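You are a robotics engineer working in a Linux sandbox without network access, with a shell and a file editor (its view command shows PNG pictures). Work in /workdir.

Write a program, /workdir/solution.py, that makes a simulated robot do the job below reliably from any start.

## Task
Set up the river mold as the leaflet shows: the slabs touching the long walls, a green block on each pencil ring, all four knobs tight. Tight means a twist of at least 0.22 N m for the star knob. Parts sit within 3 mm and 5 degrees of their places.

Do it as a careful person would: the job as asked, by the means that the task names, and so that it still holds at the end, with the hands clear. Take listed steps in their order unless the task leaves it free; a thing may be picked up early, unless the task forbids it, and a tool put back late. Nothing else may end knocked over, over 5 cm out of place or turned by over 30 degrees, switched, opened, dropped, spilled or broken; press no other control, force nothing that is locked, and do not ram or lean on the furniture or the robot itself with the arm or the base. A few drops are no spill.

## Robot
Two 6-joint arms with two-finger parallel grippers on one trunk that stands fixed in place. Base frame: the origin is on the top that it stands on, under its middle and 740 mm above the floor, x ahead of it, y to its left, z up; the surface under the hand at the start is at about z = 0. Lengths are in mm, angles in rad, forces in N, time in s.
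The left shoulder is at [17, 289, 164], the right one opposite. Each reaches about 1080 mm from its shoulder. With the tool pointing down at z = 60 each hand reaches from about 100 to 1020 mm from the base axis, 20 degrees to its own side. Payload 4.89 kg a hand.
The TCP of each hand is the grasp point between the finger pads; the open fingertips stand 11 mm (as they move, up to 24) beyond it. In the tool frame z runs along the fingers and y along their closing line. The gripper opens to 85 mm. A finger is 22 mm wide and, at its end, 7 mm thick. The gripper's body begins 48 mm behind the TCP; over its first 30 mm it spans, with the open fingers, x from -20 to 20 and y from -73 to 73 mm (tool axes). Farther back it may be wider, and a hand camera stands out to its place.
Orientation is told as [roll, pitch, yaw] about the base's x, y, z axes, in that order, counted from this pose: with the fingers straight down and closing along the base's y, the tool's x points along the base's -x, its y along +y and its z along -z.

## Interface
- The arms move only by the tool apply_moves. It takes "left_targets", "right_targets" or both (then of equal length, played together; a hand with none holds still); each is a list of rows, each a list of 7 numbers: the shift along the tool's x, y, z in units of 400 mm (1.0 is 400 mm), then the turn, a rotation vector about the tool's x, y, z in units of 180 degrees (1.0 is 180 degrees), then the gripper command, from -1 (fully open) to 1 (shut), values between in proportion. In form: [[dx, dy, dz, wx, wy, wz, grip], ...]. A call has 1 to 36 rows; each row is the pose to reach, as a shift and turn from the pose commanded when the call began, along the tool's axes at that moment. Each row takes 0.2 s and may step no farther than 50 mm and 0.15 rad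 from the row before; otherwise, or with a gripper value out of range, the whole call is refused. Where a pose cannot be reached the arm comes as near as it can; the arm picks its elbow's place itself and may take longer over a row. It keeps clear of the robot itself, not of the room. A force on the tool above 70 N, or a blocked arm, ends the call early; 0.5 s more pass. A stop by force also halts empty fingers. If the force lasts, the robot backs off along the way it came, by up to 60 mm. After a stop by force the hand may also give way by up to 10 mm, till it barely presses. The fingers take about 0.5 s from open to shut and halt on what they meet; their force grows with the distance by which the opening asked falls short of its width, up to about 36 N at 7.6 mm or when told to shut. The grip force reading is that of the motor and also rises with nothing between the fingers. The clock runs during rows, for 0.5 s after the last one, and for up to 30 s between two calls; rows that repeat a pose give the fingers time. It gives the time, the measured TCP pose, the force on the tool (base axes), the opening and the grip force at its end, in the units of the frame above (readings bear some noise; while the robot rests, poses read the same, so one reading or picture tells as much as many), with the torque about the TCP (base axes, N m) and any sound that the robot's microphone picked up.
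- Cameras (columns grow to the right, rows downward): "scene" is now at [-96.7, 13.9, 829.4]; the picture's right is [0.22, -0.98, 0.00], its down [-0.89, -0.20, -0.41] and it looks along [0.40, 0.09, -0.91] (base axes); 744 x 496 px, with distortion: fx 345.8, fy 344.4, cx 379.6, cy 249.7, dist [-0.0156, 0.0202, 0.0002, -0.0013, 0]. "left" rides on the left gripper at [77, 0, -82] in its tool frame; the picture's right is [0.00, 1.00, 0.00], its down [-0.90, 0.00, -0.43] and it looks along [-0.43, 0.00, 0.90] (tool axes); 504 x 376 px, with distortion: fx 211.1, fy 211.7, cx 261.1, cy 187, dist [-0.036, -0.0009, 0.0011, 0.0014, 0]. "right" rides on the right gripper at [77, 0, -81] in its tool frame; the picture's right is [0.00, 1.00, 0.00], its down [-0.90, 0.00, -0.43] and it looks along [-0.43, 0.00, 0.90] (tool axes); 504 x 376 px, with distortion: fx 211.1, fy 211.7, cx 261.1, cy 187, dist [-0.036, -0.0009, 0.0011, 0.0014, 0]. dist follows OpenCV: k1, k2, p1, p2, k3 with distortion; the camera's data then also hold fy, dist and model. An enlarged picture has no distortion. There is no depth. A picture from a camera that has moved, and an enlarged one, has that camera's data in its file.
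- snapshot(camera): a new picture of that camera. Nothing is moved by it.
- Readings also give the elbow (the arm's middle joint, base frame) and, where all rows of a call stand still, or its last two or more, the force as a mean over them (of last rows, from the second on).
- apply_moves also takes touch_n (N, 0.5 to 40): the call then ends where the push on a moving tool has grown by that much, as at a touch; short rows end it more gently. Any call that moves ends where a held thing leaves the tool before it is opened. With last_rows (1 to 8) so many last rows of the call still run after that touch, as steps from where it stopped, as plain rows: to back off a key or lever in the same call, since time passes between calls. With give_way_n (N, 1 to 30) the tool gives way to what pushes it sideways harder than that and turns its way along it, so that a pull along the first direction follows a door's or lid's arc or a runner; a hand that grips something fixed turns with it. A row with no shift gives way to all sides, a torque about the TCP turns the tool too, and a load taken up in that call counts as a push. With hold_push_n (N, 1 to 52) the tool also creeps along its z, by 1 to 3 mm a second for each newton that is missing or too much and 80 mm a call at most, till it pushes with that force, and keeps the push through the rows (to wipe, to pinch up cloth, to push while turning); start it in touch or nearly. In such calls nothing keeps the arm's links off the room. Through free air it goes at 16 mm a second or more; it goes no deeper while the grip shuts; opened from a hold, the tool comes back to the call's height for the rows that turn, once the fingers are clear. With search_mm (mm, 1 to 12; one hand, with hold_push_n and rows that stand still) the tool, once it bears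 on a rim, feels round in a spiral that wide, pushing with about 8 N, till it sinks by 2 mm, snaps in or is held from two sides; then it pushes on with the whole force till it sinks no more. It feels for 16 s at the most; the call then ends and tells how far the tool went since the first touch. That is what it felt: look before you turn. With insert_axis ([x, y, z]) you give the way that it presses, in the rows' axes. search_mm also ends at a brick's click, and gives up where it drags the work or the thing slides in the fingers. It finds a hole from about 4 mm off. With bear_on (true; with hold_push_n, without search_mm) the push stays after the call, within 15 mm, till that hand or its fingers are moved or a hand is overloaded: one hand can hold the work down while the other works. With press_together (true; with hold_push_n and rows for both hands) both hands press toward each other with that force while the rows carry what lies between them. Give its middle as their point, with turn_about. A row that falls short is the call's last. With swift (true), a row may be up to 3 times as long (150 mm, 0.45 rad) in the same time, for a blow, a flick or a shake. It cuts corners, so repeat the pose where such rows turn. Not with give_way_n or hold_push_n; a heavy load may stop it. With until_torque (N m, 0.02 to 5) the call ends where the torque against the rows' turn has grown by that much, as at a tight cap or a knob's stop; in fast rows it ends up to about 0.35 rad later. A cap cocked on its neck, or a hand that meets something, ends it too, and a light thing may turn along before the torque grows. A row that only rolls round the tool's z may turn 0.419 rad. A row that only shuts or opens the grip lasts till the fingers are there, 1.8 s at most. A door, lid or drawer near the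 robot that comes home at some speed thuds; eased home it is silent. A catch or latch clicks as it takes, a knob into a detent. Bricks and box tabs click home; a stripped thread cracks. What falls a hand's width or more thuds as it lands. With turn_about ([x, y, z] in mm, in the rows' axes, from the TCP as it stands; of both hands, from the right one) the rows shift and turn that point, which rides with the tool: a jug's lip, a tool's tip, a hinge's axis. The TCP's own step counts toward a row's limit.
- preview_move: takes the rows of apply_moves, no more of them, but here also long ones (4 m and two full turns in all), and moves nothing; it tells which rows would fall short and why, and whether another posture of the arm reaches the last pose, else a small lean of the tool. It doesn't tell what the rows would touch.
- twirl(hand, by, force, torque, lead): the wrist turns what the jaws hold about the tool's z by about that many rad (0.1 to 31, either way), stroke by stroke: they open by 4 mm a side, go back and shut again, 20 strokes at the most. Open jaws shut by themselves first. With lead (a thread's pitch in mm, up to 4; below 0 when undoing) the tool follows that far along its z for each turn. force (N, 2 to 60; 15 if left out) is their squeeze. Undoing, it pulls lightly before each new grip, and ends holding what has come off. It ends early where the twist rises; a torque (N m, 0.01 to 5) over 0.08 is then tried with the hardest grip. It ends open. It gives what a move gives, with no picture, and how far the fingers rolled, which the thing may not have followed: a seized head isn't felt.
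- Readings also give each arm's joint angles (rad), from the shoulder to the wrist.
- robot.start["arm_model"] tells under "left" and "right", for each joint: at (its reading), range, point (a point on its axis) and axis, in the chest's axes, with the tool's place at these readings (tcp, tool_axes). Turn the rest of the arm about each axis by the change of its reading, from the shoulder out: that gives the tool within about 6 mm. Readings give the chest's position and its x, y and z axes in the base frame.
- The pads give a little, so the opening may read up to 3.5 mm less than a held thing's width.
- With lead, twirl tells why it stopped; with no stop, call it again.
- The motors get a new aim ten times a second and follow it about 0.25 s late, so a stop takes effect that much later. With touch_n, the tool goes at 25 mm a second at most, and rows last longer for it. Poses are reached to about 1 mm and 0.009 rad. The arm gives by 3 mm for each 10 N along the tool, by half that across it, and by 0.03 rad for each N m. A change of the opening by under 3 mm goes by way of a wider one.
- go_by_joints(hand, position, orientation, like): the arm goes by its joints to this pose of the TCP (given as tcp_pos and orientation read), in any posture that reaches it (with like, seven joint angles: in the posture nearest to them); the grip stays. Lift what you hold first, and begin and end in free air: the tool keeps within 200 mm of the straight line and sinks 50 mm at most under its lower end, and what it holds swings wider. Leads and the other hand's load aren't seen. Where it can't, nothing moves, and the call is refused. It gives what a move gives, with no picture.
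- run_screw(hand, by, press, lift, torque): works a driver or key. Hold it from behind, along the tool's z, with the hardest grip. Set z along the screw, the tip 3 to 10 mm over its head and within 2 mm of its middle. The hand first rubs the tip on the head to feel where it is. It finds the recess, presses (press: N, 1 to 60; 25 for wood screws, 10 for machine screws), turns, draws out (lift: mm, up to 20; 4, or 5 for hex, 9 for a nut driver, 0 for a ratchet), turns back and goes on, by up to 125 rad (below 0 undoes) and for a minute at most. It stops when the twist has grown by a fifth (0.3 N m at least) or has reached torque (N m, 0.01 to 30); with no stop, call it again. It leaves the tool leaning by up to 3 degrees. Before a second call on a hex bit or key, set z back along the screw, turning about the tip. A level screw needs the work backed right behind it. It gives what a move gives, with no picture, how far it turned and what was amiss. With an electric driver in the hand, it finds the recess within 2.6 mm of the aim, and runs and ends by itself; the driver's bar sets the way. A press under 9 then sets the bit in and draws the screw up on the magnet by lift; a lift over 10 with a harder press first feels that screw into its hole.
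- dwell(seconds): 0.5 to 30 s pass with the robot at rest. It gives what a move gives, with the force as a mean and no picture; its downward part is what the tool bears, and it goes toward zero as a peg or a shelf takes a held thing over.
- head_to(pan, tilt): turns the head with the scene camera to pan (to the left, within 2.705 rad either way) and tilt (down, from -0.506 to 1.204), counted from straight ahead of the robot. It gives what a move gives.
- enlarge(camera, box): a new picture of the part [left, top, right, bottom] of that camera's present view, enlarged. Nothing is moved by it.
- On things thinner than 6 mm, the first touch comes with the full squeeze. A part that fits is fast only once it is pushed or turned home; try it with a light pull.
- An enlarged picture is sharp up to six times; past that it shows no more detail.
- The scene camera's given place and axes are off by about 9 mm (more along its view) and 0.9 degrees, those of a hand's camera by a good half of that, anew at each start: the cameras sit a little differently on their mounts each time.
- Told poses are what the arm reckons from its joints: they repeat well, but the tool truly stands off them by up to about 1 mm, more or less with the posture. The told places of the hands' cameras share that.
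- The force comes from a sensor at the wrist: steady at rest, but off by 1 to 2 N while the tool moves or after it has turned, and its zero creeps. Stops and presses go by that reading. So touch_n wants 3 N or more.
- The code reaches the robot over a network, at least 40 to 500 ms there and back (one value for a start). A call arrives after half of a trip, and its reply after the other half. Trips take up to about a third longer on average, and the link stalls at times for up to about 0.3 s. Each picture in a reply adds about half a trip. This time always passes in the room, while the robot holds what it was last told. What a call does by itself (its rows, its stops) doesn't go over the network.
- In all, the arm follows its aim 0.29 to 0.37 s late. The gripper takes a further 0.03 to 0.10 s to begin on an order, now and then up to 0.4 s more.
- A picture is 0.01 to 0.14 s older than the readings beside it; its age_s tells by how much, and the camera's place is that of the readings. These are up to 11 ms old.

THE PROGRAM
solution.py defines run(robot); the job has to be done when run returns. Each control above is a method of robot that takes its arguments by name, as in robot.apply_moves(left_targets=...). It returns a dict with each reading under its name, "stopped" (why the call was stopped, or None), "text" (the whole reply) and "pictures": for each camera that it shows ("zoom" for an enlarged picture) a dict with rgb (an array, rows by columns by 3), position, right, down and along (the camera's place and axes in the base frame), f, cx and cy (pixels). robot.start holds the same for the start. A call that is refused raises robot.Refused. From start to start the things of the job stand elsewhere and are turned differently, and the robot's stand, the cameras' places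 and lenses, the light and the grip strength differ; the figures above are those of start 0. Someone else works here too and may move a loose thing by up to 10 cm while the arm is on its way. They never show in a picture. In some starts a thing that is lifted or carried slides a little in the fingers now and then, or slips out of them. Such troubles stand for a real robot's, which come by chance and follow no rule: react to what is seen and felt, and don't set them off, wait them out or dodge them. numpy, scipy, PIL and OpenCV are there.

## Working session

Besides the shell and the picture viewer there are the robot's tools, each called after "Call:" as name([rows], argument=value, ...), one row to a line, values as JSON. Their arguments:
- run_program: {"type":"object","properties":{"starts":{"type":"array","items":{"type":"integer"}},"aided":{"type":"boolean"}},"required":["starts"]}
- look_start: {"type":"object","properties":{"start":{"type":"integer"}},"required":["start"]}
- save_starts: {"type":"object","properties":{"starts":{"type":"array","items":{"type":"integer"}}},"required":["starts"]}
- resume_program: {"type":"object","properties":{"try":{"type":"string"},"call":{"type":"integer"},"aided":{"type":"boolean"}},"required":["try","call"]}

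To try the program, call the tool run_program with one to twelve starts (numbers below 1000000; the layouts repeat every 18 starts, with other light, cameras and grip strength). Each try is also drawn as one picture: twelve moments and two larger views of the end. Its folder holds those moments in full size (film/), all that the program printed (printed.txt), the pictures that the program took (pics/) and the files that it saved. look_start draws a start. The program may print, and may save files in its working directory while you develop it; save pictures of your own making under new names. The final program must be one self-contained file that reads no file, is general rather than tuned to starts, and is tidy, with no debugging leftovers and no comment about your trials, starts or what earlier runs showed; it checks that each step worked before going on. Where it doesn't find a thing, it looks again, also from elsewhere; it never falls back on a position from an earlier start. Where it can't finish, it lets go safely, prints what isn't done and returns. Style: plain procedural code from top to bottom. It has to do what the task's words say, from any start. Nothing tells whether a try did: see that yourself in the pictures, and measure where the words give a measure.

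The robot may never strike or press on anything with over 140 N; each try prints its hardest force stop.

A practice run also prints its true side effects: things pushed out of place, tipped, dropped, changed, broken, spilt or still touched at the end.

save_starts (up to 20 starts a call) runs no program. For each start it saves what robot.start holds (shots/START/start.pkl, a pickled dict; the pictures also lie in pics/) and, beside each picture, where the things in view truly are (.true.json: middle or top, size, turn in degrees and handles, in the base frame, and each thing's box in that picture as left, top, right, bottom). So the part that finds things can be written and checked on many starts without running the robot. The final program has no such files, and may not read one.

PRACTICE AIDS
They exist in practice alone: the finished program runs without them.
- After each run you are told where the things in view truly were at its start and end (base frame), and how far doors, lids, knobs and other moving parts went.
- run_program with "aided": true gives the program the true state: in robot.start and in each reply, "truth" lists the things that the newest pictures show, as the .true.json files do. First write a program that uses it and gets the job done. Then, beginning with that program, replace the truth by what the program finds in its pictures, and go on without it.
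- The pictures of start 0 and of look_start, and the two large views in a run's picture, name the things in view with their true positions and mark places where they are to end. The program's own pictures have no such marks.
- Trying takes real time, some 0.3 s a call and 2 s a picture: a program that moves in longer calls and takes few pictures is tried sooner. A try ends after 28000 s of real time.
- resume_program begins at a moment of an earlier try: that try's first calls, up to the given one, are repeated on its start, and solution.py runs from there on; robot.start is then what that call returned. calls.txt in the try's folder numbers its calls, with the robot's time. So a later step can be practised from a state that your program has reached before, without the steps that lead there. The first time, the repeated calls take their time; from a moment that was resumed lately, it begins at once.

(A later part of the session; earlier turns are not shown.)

```bash
cd /workdir && ls && wc -l src/*.py && cat build.sh && cat src/a_base.py src/b_motion.py
```

```text
build.sh
ev
pics
pr
py
runs
shots
solution.py
src
start0
tmp
tools
  187 src/a_base.py
  309 src/b_motion.py
  321 src/c_vision.py
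  219 src/d_scan.py
   39 src/e_begin.py
  300 src/f_pick.py
  177 src/g_place.py
   90 src/h_run.py
 1642 total
#!/bin/sh
# usage: build.sh [extra files]
cd /workdir && cat src/*.py "$@" > solution.py
"""Sets up the river mold: long walls, short walls, slabs, blocks, clamp bars and star knobs.

Lengths are in mm and angles in rad. A pose is (x, y, z, roll, pitch, yaw). A hand's frame has
z up along the wrist, y along the closing line and the camera towards -x. A part's frame has its
origin in the middle of its underside and x along its length.
"""
import re
from itertools import product
from types import SimpleNamespace

import cv2
import numpy as np
from numpy.linalg import inv, norm
from scipy import ndimage
from scipy.interpolate import CubicSpline
from scipy.spatial import KDTree
from scipy.spatial.transform import Rotation

job = SimpleNamespace()  # all that is known about the robot and the bench; filled by begin()


class Trouble(Exception):
    """A step did not work."""


def works(action, *arguments):
    """Tells whether an action went through. A setback is only reported."""
    try:
        action(*arguments)
    except (Trouble, job.robot.Refused) as trouble:
        print(f"Setback: {trouble}")
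        return False
    return True


# ---------------------------------------------------------------- geometry

def frame(pose):
    pose = np.asarray(pose, float)
    matrix = np.zeros(pose.shape[:-1] + (4, 4))
    matrix[..., :3, :3] = Rotation.from_euler("xyz", pose[..., 3:]).as_matrix()
    matrix[..., :3, 3] = pose[..., :3]
    matrix[..., 3, 3] = 1
    return matrix


def pose_of(matrix):
    return np.concatenate([matrix[..., :3, 3], Rotation.from_matrix(matrix[..., :3, :3]).as_euler("xyz")], -1)


def shift(x=0.0, y=0.0, z=0.0, roll=0.0, pitch=0.0, yaw=0.0):
    return frame(np.stack(np.broadcast_arrays(x, y, z, roll, pitch, yaw), -1))


def raised(pose, by):
    return pose + np.array([0, 0, by, 0, 0, 0])


def transform(matrix, points):
    return np.asarray(points, float) @ np.swapaxes(matrix[..., :3, :3], -1, -2) + matrix[..., None, :3, 3]


def apart(first, second):
    return norm(first[:3, 3] - second[:3, 3])


def wrap(angle, period=2 * np.pi):
    return (angle + period / 2) % period - period / 2


def at_height(points, z):
    return np.c_[points, np.full(len(points), float(z))]


def grid(*axes):
    return np.stack(np.meshgrid(*axes, indexing="ij"), -1).reshape(-1, len(axes)).astype(float)


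def rectangle(length, width):
    return np.array([(-1, -1), (1, -1), (1, 1), (-1, 1)]) * (length / 2, width / 2)


def circle(radius, centre=(0, 0), corners=56):
    angles = np.arange(corners) * 2 * np.pi / corners
    return np.c_[radius * np.cos(angles), radius * np.sin(angles)] + centre


def along_outline(outline, count):
    """Evenly spaced points of an anticlockwise outline, and its outward normals there."""
    sides = np.roll(outline, -1, 0) - outline
    lengths = norm(sides, axis=1)
    ends = np.cumsum(lengths)
    way = (np.arange(count) + 0.5) * ends[-1] / count
    k = np.searchsorted(ends, way)
    ahead = sides[k] / lengths[k, None]
    return outline[k] + ahead * (way - ends[k] + lengths[k])[:, None], ahead[:, ::-1] * (1, -1)


# ---------------------------------------------------------------- the kit

PLATE_TOP, WALL_TOP, BAR_TOP, STUD_TOP = 18.0, 62.0, 76.0, 93.5
THREAD_START = 83.0  # the height of a knob that is only set on its stud
PITCH = 1.25
TWIST = 0.35  # N m; well over the 0.22 that counts as tight
SLAB_PUSH = 19.0  # a slab is set down this far from its wall, which leaves room for a finger
STUDS = grid([-70, 70], [-85, 85])
GROOVE_X = 136.0
RINGS = [(-70, 9.5), (70, 9.5)]
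LIVE_EDGE = CubicSpline(np.linspace(-128, 128, 21), [
    -13.0, -14.0, -17.2, -21.7, -26.7, -30.4, -31.7, -30.5, -27.3, -23.0, -19.0,
    -16.3, -15.3, -15.3, -15.9, -16.7, -17.7, -19.1, -21.3, -24.3, -27.2])
LOBE = 2 * np.pi / 7
MIXES = {"light": (1, 0, 0), "white": (1, 0, -0.6), "wood": (1, 0, -1), "green": (-0.3, 1, -0.7),
         "black": (0, 0, -1)}  # the mix of red, green and blue in which each material stands out


def marking(outline, z, count, mix, look, up=1):
    """An edge on a flat face. Outwards the colour mix 'falls', 'rises' or 'changes', or it is a 'line'."""
    points, normals = along_outline(outline, count)
    outward = at_height(normals, 0)
    return SimpleNamespace(points=at_height(points, z), along=np.cross((0, 0, 1), outward), outward=outward,
                           faces=np.tile([[(0, 0, up), (0, 0, 0)]], (count, 1, 1)), mix=MIXES[mix], look=look)


def prism(outline, low, high, count, mix, chamfer=1.0):
    """A prism's edges with the two faces that meet in each. An edge is part of the silhouette
    where just one of the two faces the camera."""
    points, normals = along_outline(outline, count)
    side = at_height(normals, 0)
    along, rows = np.cross((0, 0, 1), side), []
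    for z, up in ((low, -1), (high, 1)):
        cap = at_height(0 * points, up)
        rows.append((at_height(points, z - up * chamfer), along, side, side + cap))
        rows.append((at_height(points - chamfer * normals, z), along, side + cap, cap))
    side = np.cross(at_height(np.roll(outline, -1, 0) - outline, 0), (0, 0, 1))
    side /= norm(side, axis=1)[:, None]
    for z in np.arange(low + 3, high - 2, 4):
        rows.append((at_height(outline, z), at_height(0 * outline, 1), side, np.roll(side, 1, 0)))
    points, along, first, second = map(np.vstack, zip(*rows))
    return SimpleNamespace(points=points, along=along, outward=first + second, faces=np.stack([first, second], 1),
                           mix=MIXES[mix], look="falls")


def make_kit():
    """The shapes. period is the turn after which one looks the same. It is best gripped across its
    width at x = waist, with the fingertips bite below its top, and it sinks into its place by depth.
    lies are its frames on the bench: upright, on either side and, where that differs, upside down."""
    def kind(name, outline, height, colour, period, markings=(), low=0, chamfer=1.0, waist=0, bite=0, depth=0):
        length = np.ptp(outline[:, 0])
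        rim = np.vstack([outline, along_outline(outline, int(length / 4))[0]])
        body = np.vstack([at_height(rim, 0), at_height(rim, height)])
        tip = np.array([0, 1, -1, 2][:4 if name in ("slab", "knob") else 3]) * np.pi / 2
        lies = (shift(pitch=tip) if length < 100 else shift(roll=tip)) @ shift(z=-height / 2)
        return name, SimpleNamespace(
            name=name, outline=outline, length=length, height=height, colour=colour, period=period,
            edges=[prism(outline, low, height, 200 if length > 100 else 70, colour, chamfer), *markings],
            body=body, middle=shift(z=height / 2), lies=shift(z=-transform(lies, body)[..., 2].min(1)) @ lies,
            round=length < 100, waist=waist, bite=bite, depth=depth)

    def holes(x, height, look):
        return [marking(circle(4.5, (side * x, 0)), z, 24, "light", look, up)
                for side in (-1, 1) for z, up in ((1, -1), (height - 1, 1))]

    groove = np.array([(-6.5, -10), (-6.5, -5), (6.5, -5), (6.5, -10)])
    wall = np.vstack([(-150, -10), groove - (GROOVE_X, 0), groove + (GROOVE_X, 0), rectangle(300, 20)[1:]])
    xs = np.linspace(-129, 129, 44)
    slab = np.vstack([np.c_[xs, LIVE_EDGE(xs)], (129, 31.5), (-129, 31.5)])
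    star = circle(17.1 + 1.9 * np.cos(np.arange(42) * np.pi / 3), corners=42) @ [(0, 1), (-1, 0)]
    rings = [marking(circle(16.8, ring), 20, 40, "light", "line") for ring in RINGS]
    brass = [marking(circle(6.2), 19, 40, "wood", "falls")]
    return dict([
        kind("plate", rectangle(327.5, 218), PLATE_TOP, "light", np.pi, low=PLATE_TOP, chamfer=0),
        kind("long wall", wall, 44, "white", np.pi, holes(70, 44, "rises"), bite=20, depth=76),
        kind("short wall", rectangle(159, 12), 44, "white", np.pi, bite=20, depth=44),
        kind("slab", slab, 20, "wood", 2 * np.pi, rings, chamfer=0, waist=28, bite=14, depth=44),
        kind("bar", rectangle(208, 26), 14, "wood", np.pi, holes(85, 14, "changes"), bite=11, depth=32),
        kind("block", circle(15), 24, "green", 0, bite=18, depth=24),
        kind("knob", star, 19, "black", LOBE, brass, low=8, bite=15, depth=11)])


KIT = make_kit()
COUNTS = {"long wall": 2, "short wall": 2, "slab": 2, "block": 4, "bar": 2, "knob": 4}  # leaflet's order
BENCH = (788, 1192)
SHEET = rectangle(297, 420) + (148.5, 0)  # the leaflet, from the middle of its foot
SHEET_PITCH = -1.10


# ---------------------------------------------------------------- the robot's shape and free space

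HANDS = ("left", "right")
OTHER = {"left": "right", "right": "left"}
PARK = {"left": np.array([400.0, 480, 300, 0, 0, 0]), "right": np.array([480.0, -320, 300, 0, 0, 0])}
MAST = [((0, 0, 0), (0, 0, 40), 55), ((-90, 0, 88), (52, 0, 88), 34), ((0, 0, 100), (-150, 0, 830), 30),
        ((-110, -40, 850), (-110, 40, 850), 60)]  # capsules: two ends and a radius
SAG = 10.0  # room left under a load, in case it slides in the fingers


def finger_reach(gap):
    """How far the fingertips stand beyond the TCP at this opening."""
    return np.sqrt(57.15 ** 2 - (gap / 2 - 5.5) ** 2) - 33.2


def gripper_boxes(gap):
    """The fingers, the gripper's body and, last, the camera: opposite corners in the hand's frame."""
    tip, half = -finger_reach(gap), gap / 2
    finger = np.array([((-11, half, tip), (11, half + 7, tip + 6)),
                       ((-11, half, tip + 6), (11, half + 13, tip + 41)),
                       ((-14, half, tip + 42), (14, half + 31, tip + 56)),
                       ((-19, 0.8 * half, tip + 44), (19, half + 14, 52)),
                       ((-10, half + 20, 42), (10, 50 + 0.55 * half, 60)),
                       ((-10, 40, 60), (10, 63 + 0.25 * half, 96))])
    body = [((-16, -30, 50), (16, 30, 78)), ((-36, -38, 85), (56, 38, 125)), ((-104, -15, 78), (-62, 15, 120))]
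    return np.vstack([finger, finger * (1, -1, 1), body])


def gripper_points(gap):
    """Points all over the gripper, the closer together the nearer to the fingertips."""
    return np.vstack([grid(*[np.linspace(a, b, int(np.ceil(abs(b - a) / max(7, 8 + low[2] / 12))) + 1)
                             for a, b in zip(low, high)]) for low, high in gripper_boxes(gap)])


def arm_links(hand, poses):
    """The arm's links as capsules from its foot outwards, and whether its joints allow each pose."""
    side, base, hands = (1 if hand == "left" else -1), job.base[hand], frame(poses)
    up = hands[:, :3, 2]
    wrist = hands[:, :3, 3] + 242 * up
    away = norm((wrist - base)[:, :2], axis=1)
    heading = np.arctan2(*(wrist - base).T[1::-1]) + side * np.arcsin(134 / np.maximum(away, 134))
    ahead = np.c_[np.cos(heading), np.sin(heading), 0 * heading]
    inward = side * np.cross(ahead, (0, 0, 1))
    link = side * np.cross(up, inward)
    bent = norm(link, axis=1)
    link /= np.maximum(bent, 1e-6)[:, None]
    knuckle = wrist - 100 * link
    out, high = ((knuckle - base) * ahead).sum(1), knuckle[:, 2] - base[2]
    span = np.hypot(out, high)
    lean = np.arctan2(out, high) - np.arccos(np.clip((425 ** 2 + span ** 2 - 392 ** 2) / (850 * span), -1, 1))
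    elbow = base + 425 * (np.sin(lean)[:, None] * ahead + np.outer(np.cos(lean), (0, 0, 1)))
    twist = np.arccos(np.clip((link * hands[:, :3, 0]).sum(1), -1, 1))
    allowed = ((away > 170) & (wrist[:, 0] > base[0] + 20) & (span > 135) & (span < 800)
               & (twist < 2.95) & (bent > 0.4) & (abs(lean) < 1.5))
    base = base + 0 * wrist
    return [(base * (1, 1, 0), base, 70), (base, base + 150 * inward, 64),
            (base + 138 * inward, elbow + 138 * inward, 54), (elbow + 170 * inward, elbow, 64),
            (elbow + 7 * inward, knuckle - 127 * inward, 42), (knuckle - 140 * inward, knuckle, 44),
            (knuckle - 15 * link, wrist, 44), (wrist + 15 * up, wrist - 110 * up, 42)], allowed


def spheres(capsules, count):
    centres = np.concatenate([np.linspace(np.atleast_2d(a), np.atleast_2d(b), count, axis=1)
                              for a, b, _ in capsules], axis=1)
    return centres, np.repeat([radius for _, _, radius in capsules], count)


def gap_to_capsules(points, radii, capsules):
    gaps = []
    for a, b, radius in capsules:
        offset, axis = points - np.atleast_2d(a)[:, None], np.atleast_2d(np.subtract(b, a))[:, None]
        part = np.clip((offset * axis).sum(2) / (axis * axis).sum(2), 0, 1)
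        gaps.append((norm(offset - part[..., None] * axis, axis=2) - radii).min(1) - radius)
    return np.min(gaps, axis=0)


def gap_to_feet(points):
    feet = [(base * (1, 1, 0), base, 100) for base in job.base.values()] + [((0, 0, 0), (-60, 0, 0), 65)]
    return gap_to_capsules(points, 0, feet)


def gap_to_room(points, radii):
    """A wall stands close behind the bench, and a door with its spring gear close to its right."""
    (near, right), (far, _) = job.bench
    x, y = points[..., 0], points[..., 1]
    gear = np.hypot(np.maximum(abs(x - near - 195) - 95, 0), np.maximum(y - right + 15, 0))
    return (np.min([far - x, y - right + 150, gear], axis=0) - radii).min(1)


def gap_to_edge(points):
    """How far inside the bench's edges all the points are."""
    return np.minimum(points[..., :2] - job.bench[0], job.bench[1] - points[..., :2]).min((-1, -2))


def gap_to_leaflet(points, radii):
    x, y, z = np.moveaxis(transform(inv(job.leaflet), points), -1, 0)
    front = x * np.sin(SHEET_PITCH) + z * np.cos(SHEET_PITCH)
    return (np.max([front, -x, abs(y) - 210, z - 268], axis=0) - radii).min(1)


def obstacles(without=None):
    """For each height of things on the bench, a map of the distance to them (1 mm cells)."""
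    solids = [transform(job.plate, at_height(circle(4, stud), STUD_TOP)) for stud in STUDS]
    for part in [Part(KIT["plate"], job.plate)] + [part for part in job.loose + job.placed if part is not without]:
        if upright(part):
            solids.append(transform(part.frame, at_height(part.kind.outline, part.kind.height)))
        else:
            points = transform(part.frame, part.kind.body)
            solids.append(at_height(cv2.convexHull(np.float32(points[:, :2]))[:, 0], points[:, 2].max()))
    maps, size = {}, np.int32(job.bench[1] - job.bench[0])[::-1]
    for top in solids:
        free = maps.setdefault(round(top[:, 2].mean()), np.ones(size, np.uint8))
        cv2.fillPoly(free, [np.int32((top[:, :2] - job.bench[0]) * 16)], 0, shift=4)
    return {top: cv2.distanceTransform(free, cv2.DIST_L2, 5) for top, free in maps.items()}


def gap_to_things(points, maps):
    column, row = np.moveaxis(np.int32(np.clip(points[..., :2] + 0.5, job.bench[0], job.bench[1] - 1.5)
                                       - job.bench[0]), -1, 0)
    return np.min([np.hypot(distance[row, column], np.maximum(points[..., 2] - top, 0)).min(1)
                   for top, distance in maps.items()], axis=0)


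def gaps_round(hand, poses, gap, maps, grip, other):
    """The free room round arm, gripper and load at each pose: to the robot itself, with its other
    hand at the pose other, to the room, and to the things on the bench."""
    links, allowed = arm_links(hand, poses)
    rest = MAST + [(a, b, radius + 15) for a, b, radius in arm_links(OTHER[hand], other[None])[0]]
    rest.append((*transform(frame(other), [(0, 0, 40), (-20, 0, 80)]), 100))
    centres, radii = spheres(links[1:], 7)
    wrist = centres[:, 28:]
    gaps = np.min([(gap_to_capsules(centres, radii, rest) - 8, gap_to_capsules(wrist, 44, links[:3]) - 26),
                   (gap_to_room(centres, radii), gap_to_leaflet(centres, radii) - 10),
                   (gap_to_things(wrist, maps) - 55, wrist[..., 2].min(1) - 75)], axis=1)
    gaps[0, ~allowed] = -100
    for bump in job.bumps[hand]:
        gaps[1] = np.minimum(gaps[1], unlike(poses, bump) - 60)
    k = np.flatnonzero(gaps.min(0) > -30)
    body = gripper_points(gap)
    if grip:
        load = transform(inv(grip.frame), grip.part.kind.body)
        body = np.vstack([body, load, load - (0, 0, SAG)])
    if len(k):
        points = transform(frame(poses[k]), body)
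        own = [(a[k], b[k], radius + 17) for a, b, radius in links[:5]]
        gaps[:, k] = np.minimum(gaps[:, k], [
            gap_to_capsules(points[:, ::3], 5, rest + own),
            np.minimum(gap_to_room(points, 0), gap_to_leaflet(points, 4)),
            gap_to_things(points, maps) * (points[..., 2].min(1) > 1.5)])
    return gaps


def clearance(hand, poses, gap, maps):
    """The free room at each pose with the other hand parked; 0 or less where it can't be taken."""
    return gaps_round(hand, np.atleast_2d(poses), gap, maps, None, PARK[OTHER[hand]]).min(0)


# ---------------------------------------------------------------- moving

TOOL = shift(pitch=np.pi)  # the tool's axes in the hand's frame


def measured(hand):
    return np.r_[job.reply[hand + "_tcp_pos"] - job.bias[hand], job.reply[hand + "_orientation"]]


def opening(hand):
    return job.reply[hand + "_grip_width"]


def holds(hand):
    return opening(hand) > job.grip[hand].width - 5


def difference(start, goal):
    step = np.subtract(goal, start)
    return np.concatenate([step[..., :3], wrap(step[..., 3:])], -1)


def unlike(poses, pose):
    return norm(difference(poses, pose) * (1, 1, 1, 200, 200, 80), axis=1)


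def line(corners, step=42.0):
    """Rows from the first pose through the others, each turning the shorter way."""
    path = []
    for start, way in zip(corners, difference(corners[:-1], corners[1:])):
        count = int(np.ceil(max(norm(way[:3]), 300 * abs(way[3:]).sum(), 1) / step))
        path += list(np.linspace(start, start + way, count + 1)[1:])
    return path


def rows_for(hand, path):
    steps = inv(frame(job.aim[hand]) @ TOOL) @ frame(path) @ TOOL
    grip = np.clip(1 - (job.gap[hand] - 0.5) / 42.4, -1, 1)
    turns = Rotation.from_matrix(steps[:, :3, :3]).as_rotvec() / np.pi
    return np.c_[steps[:, :3, 3] / 400, turns, np.full(len(path), grip)].tolist()


def arrived(hand):
    miss = difference(job.aim[hand], measured(hand))
    return norm(miss[:3]) < 5 and norm(miss[3:]) < 0.06


def play(hand, path, **options):
    """Takes the hand through these poses. Tells whether it got to the last without a stop."""
    while path:
        turned = np.cumsum(abs(difference([job.aim[hand]] + path[:-1], path))[:, 3:].sum(1))
        count = min(36, int((turned < 3.0).sum()))
        now, path = path[:count], path[count:]
        job.reply = job.robot.apply_moves(**{hand + "_targets": rows_for(hand, now)}, **options)
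        job.aim[hand], job.stopped = now[-1].copy(), job.reply["stopped"]
        if not job.stopped and not arrived(hand):
            job.reply = job.robot.dwell(seconds=1)
        if job.stopped or not arrived(hand):
            job.aim[hand] = measured(hand)
            return False
    return True


def straight(hand, *goals, step=42.0, rest=0, **options):
    path = line([job.aim[hand], *goals], step)
    return play(hand, path + path[-1:] * rest, **options)


def set_gap(hand, gap):
    job.gap[hand] = gap
    play(hand, [job.aim[hand]] * 3)


def lower(hand, pose, force, beyond=8):
    """Goes down towards the pose until something bears the hand; tells how far above the pose that is."""
    straight(hand, raised(pose, -beyond), step=5, touch_n=force)
    if job.grip[hand] and not holds(hand):
        raise Trouble(f"the {job.grip[hand].part.kind.name} slipped out of the fingers")
    return job.aim[hand][2] - pose[2]


def find_route(start, goal, free):
    """The corners of a way that is free: a direct or level one, else one grown at random from both ends."""
    way = difference(start, goal)
    if free([start, goal]):
        return [start, goal]
    for turn in (way[5], way[5] - np.copysign(2 * np.pi, way[5])):
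        for height in max(start[2], goal[2]) + np.array([0, 30, 70, 130]):
            middle = [start + np.r_[way[:5], turn] / 2] if turn != way[5] else []
            corners = [start] + [raised(pose, height - pose[2]) for pose in [start] + middle + [goal]] + [goal]
            if free(corners):
                return corners
    chance, trees = job.chance, ([[start]], [[goal]])

    def nearest(tree, pose):
        return tree[np.argmin(unlike([path[-1] for path in tree], pose))]

    for k in range(1200):
        wish = chance.uniform((150, -300, 80, 0, -0.6, -np.pi), (550, 450, 320, 0, 0.6, np.pi))
        path = nearest(trees[k % 2], wish)
        via = path[-1] + difference(path[-1], wish) * chance.uniform(0, 0.6, 6) * chance.uniform(0.2, 1)
        if free([path[-1], via]):
            trees[k % 2].append(path + [via])
            other = nearest(trees[1 - k % 2], via)
            if free([via, other[-1]]):
                rest, corners = (path + [via] + other[::-1])[::1 - 2 * (k % 2)][1:], [start]
                while rest:
                    last = next((i for i in range(len(rest) - 1, 0, -1) if free([corners[-1], rest[i]])), 0)
                    corners, rest = corners + [rest[last]], rest[last + 1:]
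                return corners
    return None


def travel(hand, goal, gap=None):
    """Moves through free air to the goal, clear of all that is known, and comes to rest there."""
    grip, maps, other = job.grip[hand], obstacles(), job.aim[OTHER[hand]]
    wide = grip.width if grip else max(job.gap[hand], gap or 0)
    ends = np.array([job.aim[hand], goal])
    at_ends = gaps_round(hand, ends, wide, maps, grip, other)

    def roomy(poses):
        """Near its ends the way need be no wider than they are."""
        needed = (at_ends[:, :, None] - 2 + 0.1 * norm((poses - ends[:, None])[..., :2], axis=2)).min(1)
        needed = np.clip(needed, [[-25], [-25], [0.5]], [[margin], [margin], [8]])
        return (gaps_round(hand, poses, wide, maps, grip, other) > needed).all()

    def free(corners):
        fine = np.array(line(corners, 14))
        return arm_links(hand, fine)[1].all() and roomy(fine[::-5]) and roomy(fine)

    for margin in (8, 1):
        corners = at_ends[:, 1].min() > -2 and find_route(job.aim[hand], goal, free)
        if corners:
            break
    else:
        raise Trouble(f"no way for the {hand} hand to {np.round(goal[:3])}")
    job.gap[hand] = job.gap[hand] if gap is None else gap
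    path = sum((line([a, b]) + [b] for a, b in zip(corners, corners[1:]) if norm(b - a) > 1e-6), []) + [goal] * 2
    if play(hand, path):
        return
    reason = job.stopped or "out of reach"
    if not grip or holds(hand):
        job.bumps[hand].append(job.aim[hand])
        straight(hand, ([corners[0]] * 3 + path)[np.argmin(unlike(path, job.aim[hand]))], step=15)
    raise Trouble(f"the {hand} hand stopped on its way: {reason}")


def park(hand):
    if norm((job.aim[hand] - PARK[hand])[:3]) > 5:
        travel(hand, PARK[hand])
```

```bash
cd /workdir && cat src/c_vision.py
```

```text
# ---------------------------------------------------------------- pictures

MOUNT = np.array([[0, 0.90259, 0.43051, -76.9], [1, 0, 0, 0], [0, 0.43051, -0.90259, 82], [0, 0, 0, 1]])


def camera_frame(shot):
    return shot.told @ frame(job.fix[shot.camera])


def to_pixels(shot, points_in_camera):
    depth = np.maximum(points_in_camera[..., 2:], 1.0)
    return points_in_camera[..., :2] / depth * shot.f + shot.centre


def project(shot, points):
    return to_pixels(shot, transform(inv(camera_frame(shot)), points))


def sample(image, pixels):
    """The nearest pixels' values; beyond the picture, those of its border."""
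    return image[np.int32(np.clip(pixels[..., 1] + 0.5, 0, image.shape[0] - 1)),
                 np.int32(np.clip(pixels[..., 0] + 0.5, 0, image.shape[1] - 1))]


def robot_mask(shot):
    """Where the robot itself fills the picture."""
    capsules = MAST[:3] + [link for hand in HANDS for link in arm_links(hand, job.aim[hand][None])[0]]
    centres, radii = spheres(capsules + [(base, base + (0, 0, 40), 70) for base in job.base.values()], 16)
    centres = transform(inv(camera_frame(shot)), centres[0])
    rows, columns = shot.rgb.shape[:2]
    rays = at_height((grid(np.arange(1.5, rows, 4), np.arange(1.5, columns, 4))[:, ::-1] - shot.centre) / shot.f, 1)
    tangent = np.sqrt(np.maximum(norm(centres, axis=1) ** 2 - (radii + 10) ** 2, 1))
    hits = np.float32(rays / norm(rays, axis=1)[:, None]) @ np.float32(centres / tangent[:, None]).T
    hidden = np.uint8(hits.max(1) > 1).reshape(len(np.arange(1.5, rows, 4)), -1)
    hidden = cv2.resize(cv2.morphologyEx(hidden, cv2.MORPH_CLOSE, np.ones((3, 3))), (columns, rows)) > 0
    for hand in HANDS:
        for box in gripper_boxes(opening(hand))[:-2 if hand == shot.camera else None]:
            hidden |= silhouette(shot, transform(frame(job.aim[hand]), grid(*box.T)), int(shot.f / 60))
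    return hidden


def look(camera, at=None, zoom=1.0):
    """A picture without distortion; with at, enlarged about that point."""
    if at is None:
        picture = job.robot.snapshot(camera=camera)["pictures"][camera]
    else:
        lens = job.lens[camera]
        size = np.array(lens["rgb"].shape[1::-1])
        x, y, z = transform(inv(frame(job.aim[camera]) @ MOUNT @ frame(job.fix[camera])), [at])[0]
        middle = np.clip(np.array([x, y]) / z * lens["f"] + (lens["cx"], lens["cy"]),
                         size / zoom / 2, size - size / zoom / 2)
        box = np.r_[middle - size / zoom / 2, middle + size / zoom / 2]
        picture = job.robot.enlarge(camera=camera, box=[int(v) for v in box])["pictures"]["zoom"]
    told = np.eye(4)
    told[:3, :3] = Rotation.from_matrix(np.c_[picture["right"], picture["down"], picture["along"]]).as_matrix()
    told[:3, 3] = picture["position"]
    f, border = picture["f"], 24
    lens = np.array([[f, 0, picture["cx"]], [0, picture.get("fy", f), picture["cy"]], [0, 0, 1]])
    ideal = np.array([[f, 0, picture["cx"] + border], [0, f, picture["cy"] + border], [0, 0, 1]])
    rows, columns = picture["rgb"].shape[:2]
    u, v = cv2.initUndistortRectifyMap(lens, np.array(picture.get("dist", [0] * 5), float), None, ideal,
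                                       (columns + 2 * border, rows + 2 * border), cv2.CV_32F)
    rgb = cv2.remap(np.float32(picture["rgb"]), u, v, cv2.INTER_CUBIC, borderMode=cv2.BORDER_REPLICATE)
    job.pictures += 1
    shot = SimpleNamespace(camera=camera, rgb=np.maximum(rgb, 0), f=f, centre=ideal[:2, 2], told=told,
                           number=job.pictures, mixes={}, colours={})
    if camera in HANDS:  # the camera's place tells the hand's pose more finely than the readings do
        job.aim[camera] = pose_of(told @ inv(MOUNT))
        job.bias[camera] += 0.3 * (measured(camera) - job.aim[camera])[:3]
    shot.seen = (u > 1) & (u < columns - 2) & (v > 1) & (v < rows - 2) & ~robot_mask(shot)
    return shot


def colours(shot):
    """How much each pixel looks like each material (0 to 1), judged against the bench's blue."""
    def ramp(value, low, high):
        return np.clip((value - low) / (high - low), 0, 1)

    if shot.colours:
        return shot.colours
    logs = np.log(cv2.GaussianBlur(shot.rgb, (0, 0), 0.8) + 8)
    if shot.camera not in job.blue:
        pixels = project(shot, at_height(grid(*np.linspace(*job.bench, 60).T), 0))
        values = sample(logs, pixels)[sample(shot.seen, pixels)]
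        warmth = values[:, 0] - values[:, 2]
        job.blue[shot.camera] = np.median(values[warmth < np.percentile(warmth, 15) + 0.08], axis=0)
    red, green, blue = np.moveaxis(logs - job.blue[shot.camera], -1, 0)
    warm, leafy = red - blue, ramp(green - (red + blue) / 2, 0.2, 0.35)
    bench = np.float32(ramp(warm, 0.17, 0.09) * ramp(red, -1.4, -1.1) * ramp(red, 0.5, 0.35) * (1 - leafy))
    weight = bench * shot.seen + np.float32(1e-3)
    light = red - cv2.blur(np.float32(red) * bench * shot.seen, (121, 121)) / cv2.blur(weight, (121, 121))
    pale = (1 - bench) * (0.7 * ramp(light, -1.2, -0.8) + 0.3 * ramp(light, -0.3, 0.2))
    dark = np.maximum(1 - bench, ramp(light, -0.3, -0.5)) * ramp(light, 0.3, 0.0)
    shot.colours.update(bench=bench, green=leafy, wood=ramp(warm, 0.44, 0.58) * (1 - leafy),
                        white=ramp(warm, 0.58, 0.44) * (1 - leafy) * pale,
                        black=ramp(warm, 0.70, 0.56) * (1 - leafy) * dark,
                        light=ramp(warm, 0.62, 0.5) * (1 - bench) * ramp(red, 0.0, 0.3))
    return shot.colours


def silhouette(shot, points, grow=2):
    mask = np.zeros(shot.rgb.shape[:2], np.uint8)
    points = transform(inv(camera_frame(shot)), points)
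    pixels = to_pixels(shot, points[points[:, 2] > 10])
    if len(pixels) > 2:
        hull = cv2.convexHull(np.int32(np.round(pixels)))
        cv2.fillConvexPoly(mask, hull, 1)
        cv2.polylines(mask, [hull], True, 1, 2 * grow)
    return mask > 0


def shadow_of(shot, things, grow=2):
    """The pixels that these things cover."""
    mask = np.zeros(shot.seen.shape, bool)
    for thing in things:
        mask |= silhouette(shot, transform(thing.frame, thing.kind.body), grow)
    return mask


def without(shot, hidden):
    return SimpleNamespace(**{**vars(shot), "seen": shot.seen & ~hidden})


# ---------------------------------------------------------------- finding shapes in pictures

def edge_in_picture(shot, feature, in_camera):
    """The points of an edge that face the camera, their pixels, outward normals and pixels per mm."""
    facing = ((inv(in_camera)[:3, 3] - feature.points)[:, None] * feature.faces).sum(2) > 0
    shown = facing[:, 0] != facing[:, 1]
    points = feature.points[shown]
    pixels, ahead, outward = (to_pixels(shot, transform(in_camera, points + step))
                              for step in (0, feature.along[shown], feature.outward[shown]))
    normals = (ahead - pixels)[:, ::-1] * (1, -1)
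    normals /= np.maximum(norm(normals, axis=1), 1e-9)[:, None]
    normals *= np.sign(((outward - pixels) * normals).sum(1))[:, None]
    return points, pixels, normals, shot.f / np.maximum(transform(in_camera, points)[:, 2:], 40)


def trace_edge(shot, feature, in_camera, reach):
    """Looks for an edge within reach (mm) of where it is expected. Gives the model's points that
    are in view, the pixels found for them, the edge's normals there and which were clear."""
    points, pixels, normals, scale = edge_in_picture(shot, feature, in_camera)
    keep = sample(shot.seen, pixels + 2 * normals) & sample(shot.seen, pixels - 2 * normals)
    points, pixels, normals, wide = points[keep], pixels[keep], normals[keep], np.clip(reach * scale[keep], 1.5, 60)
    if not keep.any():
        return points, pixels, normals, np.zeros(0, bool)
    steps = np.arange(-wide.max() - 3, wide.max() + 3, 0.5)
    across = pixels[:, None] + steps[:, None] * normals[:, None]
    if feature.mix not in shot.mixes:
        shot.mixes[feature.mix] = cv2.GaussianBlur(shot.rgb @ np.float32(feature.mix), (0, 0), 0.7)
    profile = ndimage.map_coordinates(shot.mixes[feature.mix], [across[..., 1], across[..., 0]],
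                                      order=1, mode="nearest")
    slope = 2 * ndimage.gaussian_filter1d(profile, 1.3, axis=1, order=1)
    answer = {"falls": -slope, "rises": slope, "changes": abs(slope),
              "line": -6 * ndimage.gaussian_filter1d(slope, 1.5, axis=1, order=1)}[feature.look]
    peaks = (answer >= np.roll(answer, 1, 1)) & (answer > np.roll(answer, -1, 1)) & (abs(steps) < wide)
    peaks &= sample(shot.seen, across)
    best = np.argmax(answer * peaks * (1 - 0.5 * (steps / wide) ** 2), axis=1)
    rows = np.arange(len(best))
    before, top, after = (answer[rows, (best + k) % len(steps)] for k in (-1, 0, 1))
    offset = steps[best] + 0.25 * np.clip((after - before) / np.maximum(2 * top - before - after, 1e-6), -1, 1)
    return points, pixels + offset[:, None] * normals, normals, peaks[rows, best] & (top > 1.5)


def fit_edges(shots, edges, in_camera, spread, reaches):
    """Finds the numbers x, each about 0 +- spread, at which in_camera(x, shot) lays the edges onto
    the pictures. Gives x and the share of the edges in view that agree."""
    spread = np.array(spread, float)
    x, unit = np.zeros(len(spread)), np.eye(len(spread))

    def misses(scaled):
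        return np.concatenate([((to_pixels(shot, transform(in_camera(scaled * spread, shot), points)) - pixels)
                                * normals).sum(1)[clear] for shot, (points, pixels, normals, clear) in traces])

    for reach in reaches:
        traces = [(shot, [np.concatenate(parts) for parts in zip(*[
            trace_edge(shot, feature, in_camera(x * spread, shot), reach) for feature in edges])]) for shot in shots]
        miss = misses(x)
        if len(miss) < 12:
            return x * spread, 0.0
        slopes = np.array([(misses(x + 1e-3 * step) - miss) / 1e-3 for step in unit])
        for _ in range(6):
            weighted = slopes / (max(0.4, 1.5 * np.percentile(abs(miss), 75)) ** 2 + miss ** 2)
            x = x - np.linalg.solve(weighted @ slopes.T + 9 * unit, weighted @ miss + 9 * x)
            miss = misses(x)
    allowed = np.concatenate([np.full(trace[3].sum(), max(1.3, shot.f / 250)) for shot, trace in traces])
    return x * spread, (abs(miss) < allowed).sum() / sum(len(trace[3]) for _, trace in traces)


LEVEL = (8, 8, 0.2, 0.001, 0.001, 0.3)  # how far the pose of something that lies flat may be off
ASKEW = (10, 10, 10, 0.3, 0.3, 0.3)  # and of something that leans


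def fit_thing(shots, kind, place, spread=LEVEL, reaches=(5, 3, 1.5)):
    """Refines a thing's place by shifting it and turning it about its middle."""
    pivot = shift(*(place @ kind.middle)[:3, 3])
    before, after = {id(shot): inv(camera_frame(shot)) @ pivot for shot in shots}, inv(pivot) @ place
    x, share = fit_edges(shots, kind.edges, lambda x, shot: before[id(shot)] @ frame(x) @ after, spread, reaches)
    return pivot @ frame(x) @ after, share


def search_outline(shot, likeness, feature, places, positions, slack):
    """Shifts each of the places to each of the positions. Gives for each position the place with
    which the colour best fills the silhouette and ends within slack (mm) of it, and a score up to 1."""
    inside, outside = np.float32(likeness * shot.seen), np.float32(np.where(shot.seen, likeness, 0.3))
    to_camera, centre = inv(camera_frame(shot)), positions.mean(0)
    moves = np.float32((positions - centre) @ to_camera[:3, :3].T)[:, None]
    scores = np.zeros((len(places), len(positions)))
    length, width, _ = np.ptp(feature.points, axis=0)  # the ends of a slender thing get more weight
    for score, place in zip(scores, places):
        in_camera = to_camera @ shift(*centre) @ place
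        points, _, normals, scale = edge_in_picture(shot, feature, in_camera)
        weights = np.cumsum(np.where(abs(points[:, 0]) > length / 2 - 1.1, max(length / width / 2, 1), 1))
        some = np.searchsorted(weights, np.linspace(0, weights[-1], 48, endpoint=False))
        points = np.float32(transform(in_camera, points[some]))
        margin = (np.maximum(slack * scale, 1.5) * normals)[some]
        k = np.flatnonzero(sample(inside, to_pixels(shot, moves + points[::6]) - margin[::6]).mean(1) > 0.5)
        pixels = to_pixels(shot, moves[k] + points)
        score[k] = sample(inside, pixels - margin).mean(1) - sample(outside, pixels + margin).mean(1)
    return scores.argmax(0), scores.max(0)


def best_place(shot, patch, kind, lie=np.eye(4), step=3.0):
    """Where a thing that lies in this way explains a patch of the picture best, and a score."""
    middle = (lie @ kind.middle)[:3, 3]
    cells = at_height(grid(*[np.arange(*span, step) for span in job.bench.T]), 0)
    cells = cells[sample(patch, project(shot, cells + middle))]
    if not len(cells):
        return lie, 0.0
    period = kind.period if abs(lie[2, 2]) > 0.99 else 2 * np.pi
    places = [shift(yaw=yaw) @ lie for yaw in np.arange(0, period + 1e-6, min(14 / kind.length, 0.22))]
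    best, scores = search_outline(shot, colours(shot)[kind.colour], kind.edges[0], places, cells, 1.2 * step)
    k = np.argmax(scores)
    return shift(*cells[k]) @ places[best[k]], scores[k]


def judge(shot, kind, place):
    """How much of a thing's silhouette is in view, and how well its colour stops there: all round
    and at both ends (score), or all round and at one end (lenient). An end with no bench behind it passes."""
    points, pixels, normals, scale = edge_in_picture(shot, kind.edges[0], inv(camera_frame(shot)) @ place)
    margin, likeness = (1.2 + 1.5 * scale) * normals, colours(shot)[kind.colour]
    in_view = sample(shot.seen, pixels + margin) & sample(shot.seen, pixels - margin)
    stops = sample(likeness, pixels - margin) - sample(likeness, pixels + margin) > 0.25
    all_round, ends = stops[in_view].sum() / max(in_view.sum(), 3), []
    for x in (-kind.length / 2, kind.length / 2):
        end, tip = in_view & (kind.round | (abs(points[:, 0] - x) < 1.1)), transform(place, [(x, 0, 0)])
        if gap_to_edge(tip) < 25:
            ends.append(0.7)
        elif end.sum() > 2:
            ends.append(stops[end].mean())
    return SimpleNamespace(in_view=in_view.mean(), ends=len(ends), score=min([all_round] + ends),
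                           lenient=min(all_round, max(ends + [0.5] * (2 - len(ends)))))


def find_bench(shot, slack):
    """Finds the blue top from its width and length as far as it is mostly blue."""
    cells = grid(np.arange(-200, 1000, 2.0), np.arange(-800, 1000, 2.0))
    pixels = project(shot, at_height(cells, 0))
    seen = sample(shot.seen, pixels).reshape(600, -1)
    blue = seen & (sample(colours(shot)["bench"], pixels).reshape(600, -1) > 0.5)
    blue = cv2.morphologyEx(np.uint8(blue), cv2.MORPH_OPEN, np.ones((11, 11)))
    xs = np.flatnonzero(blue.sum(1) > 90)
    ys = np.flatnonzero(blue[xs].sum(0) > 30 + 0.3 * seen[xs].sum(0))
    xs = np.flatnonzero(blue[:, ys].sum(1) > 30 + 0.2 * seen[:, ys].sum(1))
    corners = cells.reshape(600, -1, 2)[xs[[0, -1]], ys[[0, -1]]] if len(xs) else np.zeros((2, 2))
    deeper, wider = corners[1] - corners[0] - BENCH
    if abs(deeper) > slack or not -200 < wider < slack:  # the left arm may hide its left end
        raise Trouble("the bench isn't in full view")
    job.bench = np.minimum(corners[0], job.base["right"][:2] - 80) + [(0, 0), BENCH]  # the arm's foot stands on it


def find_plate(shot):
    job.plate, score = best_place(shot, colours(shot)["light"] > 0.5, KIT["plate"], step=7.0)
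    _, share = fit_thing([shot], KIT["plate"], job.plate, (20, 20, 20, 0.02, 0.02, 0.1), (12, 8, 5))
    if score + share < 1.3:
        raise Trouble("the mold's plate isn't in view")


def find_leaflet(shot):
    """The leaflet leans behind the plate, facing the robot."""
    feet = grid(np.arange(job.plate[0, 3] + 100, job.bench[1, 0] - 100, 3),
                np.arange(job.bench[0, 1] + 200, job.bench[1, 1] - 200, 4), [0])
    yaws = np.arange(-0.3, 0.3, 0.02)
    best, scores = search_outline(shot, colours(shot)["light"], marking(SHEET, 0, 48, "light", "falls"),
                                  [shift(pitch=SHEET_PITCH, yaw=yaw) for yaw in yaws], feet, 5)
    if scores.max() < 0.3:
        raise Trouble("the leaflet isn't in view")
    job.leaflet = shift(*feet[np.argmax(scores)], yaw=yaws[best[np.argmax(scores)]])


def calibrate(hand, height):
    """Sees the plate from four sides, which tells its place and how the camera sits on the hand."""
    park(OTHER[hand])
    shots = []
    side = 1 if hand == "right" else -1
    for x, y, z, yaw in [(-70, 35, 190, -1.4), (-35, -30, 160, 0), (-70, -35, 190, 1.5), (30, 0, 210, 2.9)]:
        travel(hand, np.r_[job.plate[:2, 3] + (x, side * y), z + height, 0, 0, side * yaw], 85)
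        shots.append(look(hand))
    plate, _ = max([best_place(shot, shadow_of(shot, [Part(KIT["plate"], job.plate)]), KIT["plate"], step=7.0)
                    for shot in shots], key=lambda found: found[1])

    def in_camera(x, shot):
        return inv(shot.told @ frame(x[:6])) @ plate @ frame(x[6:])

    x, share = fit_edges(shots, KIT["plate"].edges, in_camera,
                         [5, 5, 5, 0.01, 0.01, 0.01, 20, 20, 0.01, 0.001, 0.001, 0.06], (30, 20, 12, 6, 3, 2))
    if share < 0.7:
        raise Trouble(f"the {hand} camera doesn't make out the plate")
    job.fix[hand], job.plate = x[:6], plate @ shift(x[6], x[7], yaw=x[11])
    job.plate_for[hand] = job.plate


def calibrate_scene(shot, seen):
    """Finds how the head camera sits from where it has seen the plate and where that really is."""
    rays = transform(inv(shot.told), [seen[:3, 3], job.plate[:3, 3]])
    turn = np.r_[0, 0, 0, np.cross(*rays) / norm(rays, axis=1).prod()]
    x, _ = fit_edges([shot], KIT["plate"].edges, lambda x, _: inv(shot.told @ frame(turn + x)) @ job.plate,
                     [6, 6, 15, 0.015, 0.015, 0.025], (20, 12, 6, 4))
    job.fix["scene"] = turn + x
```

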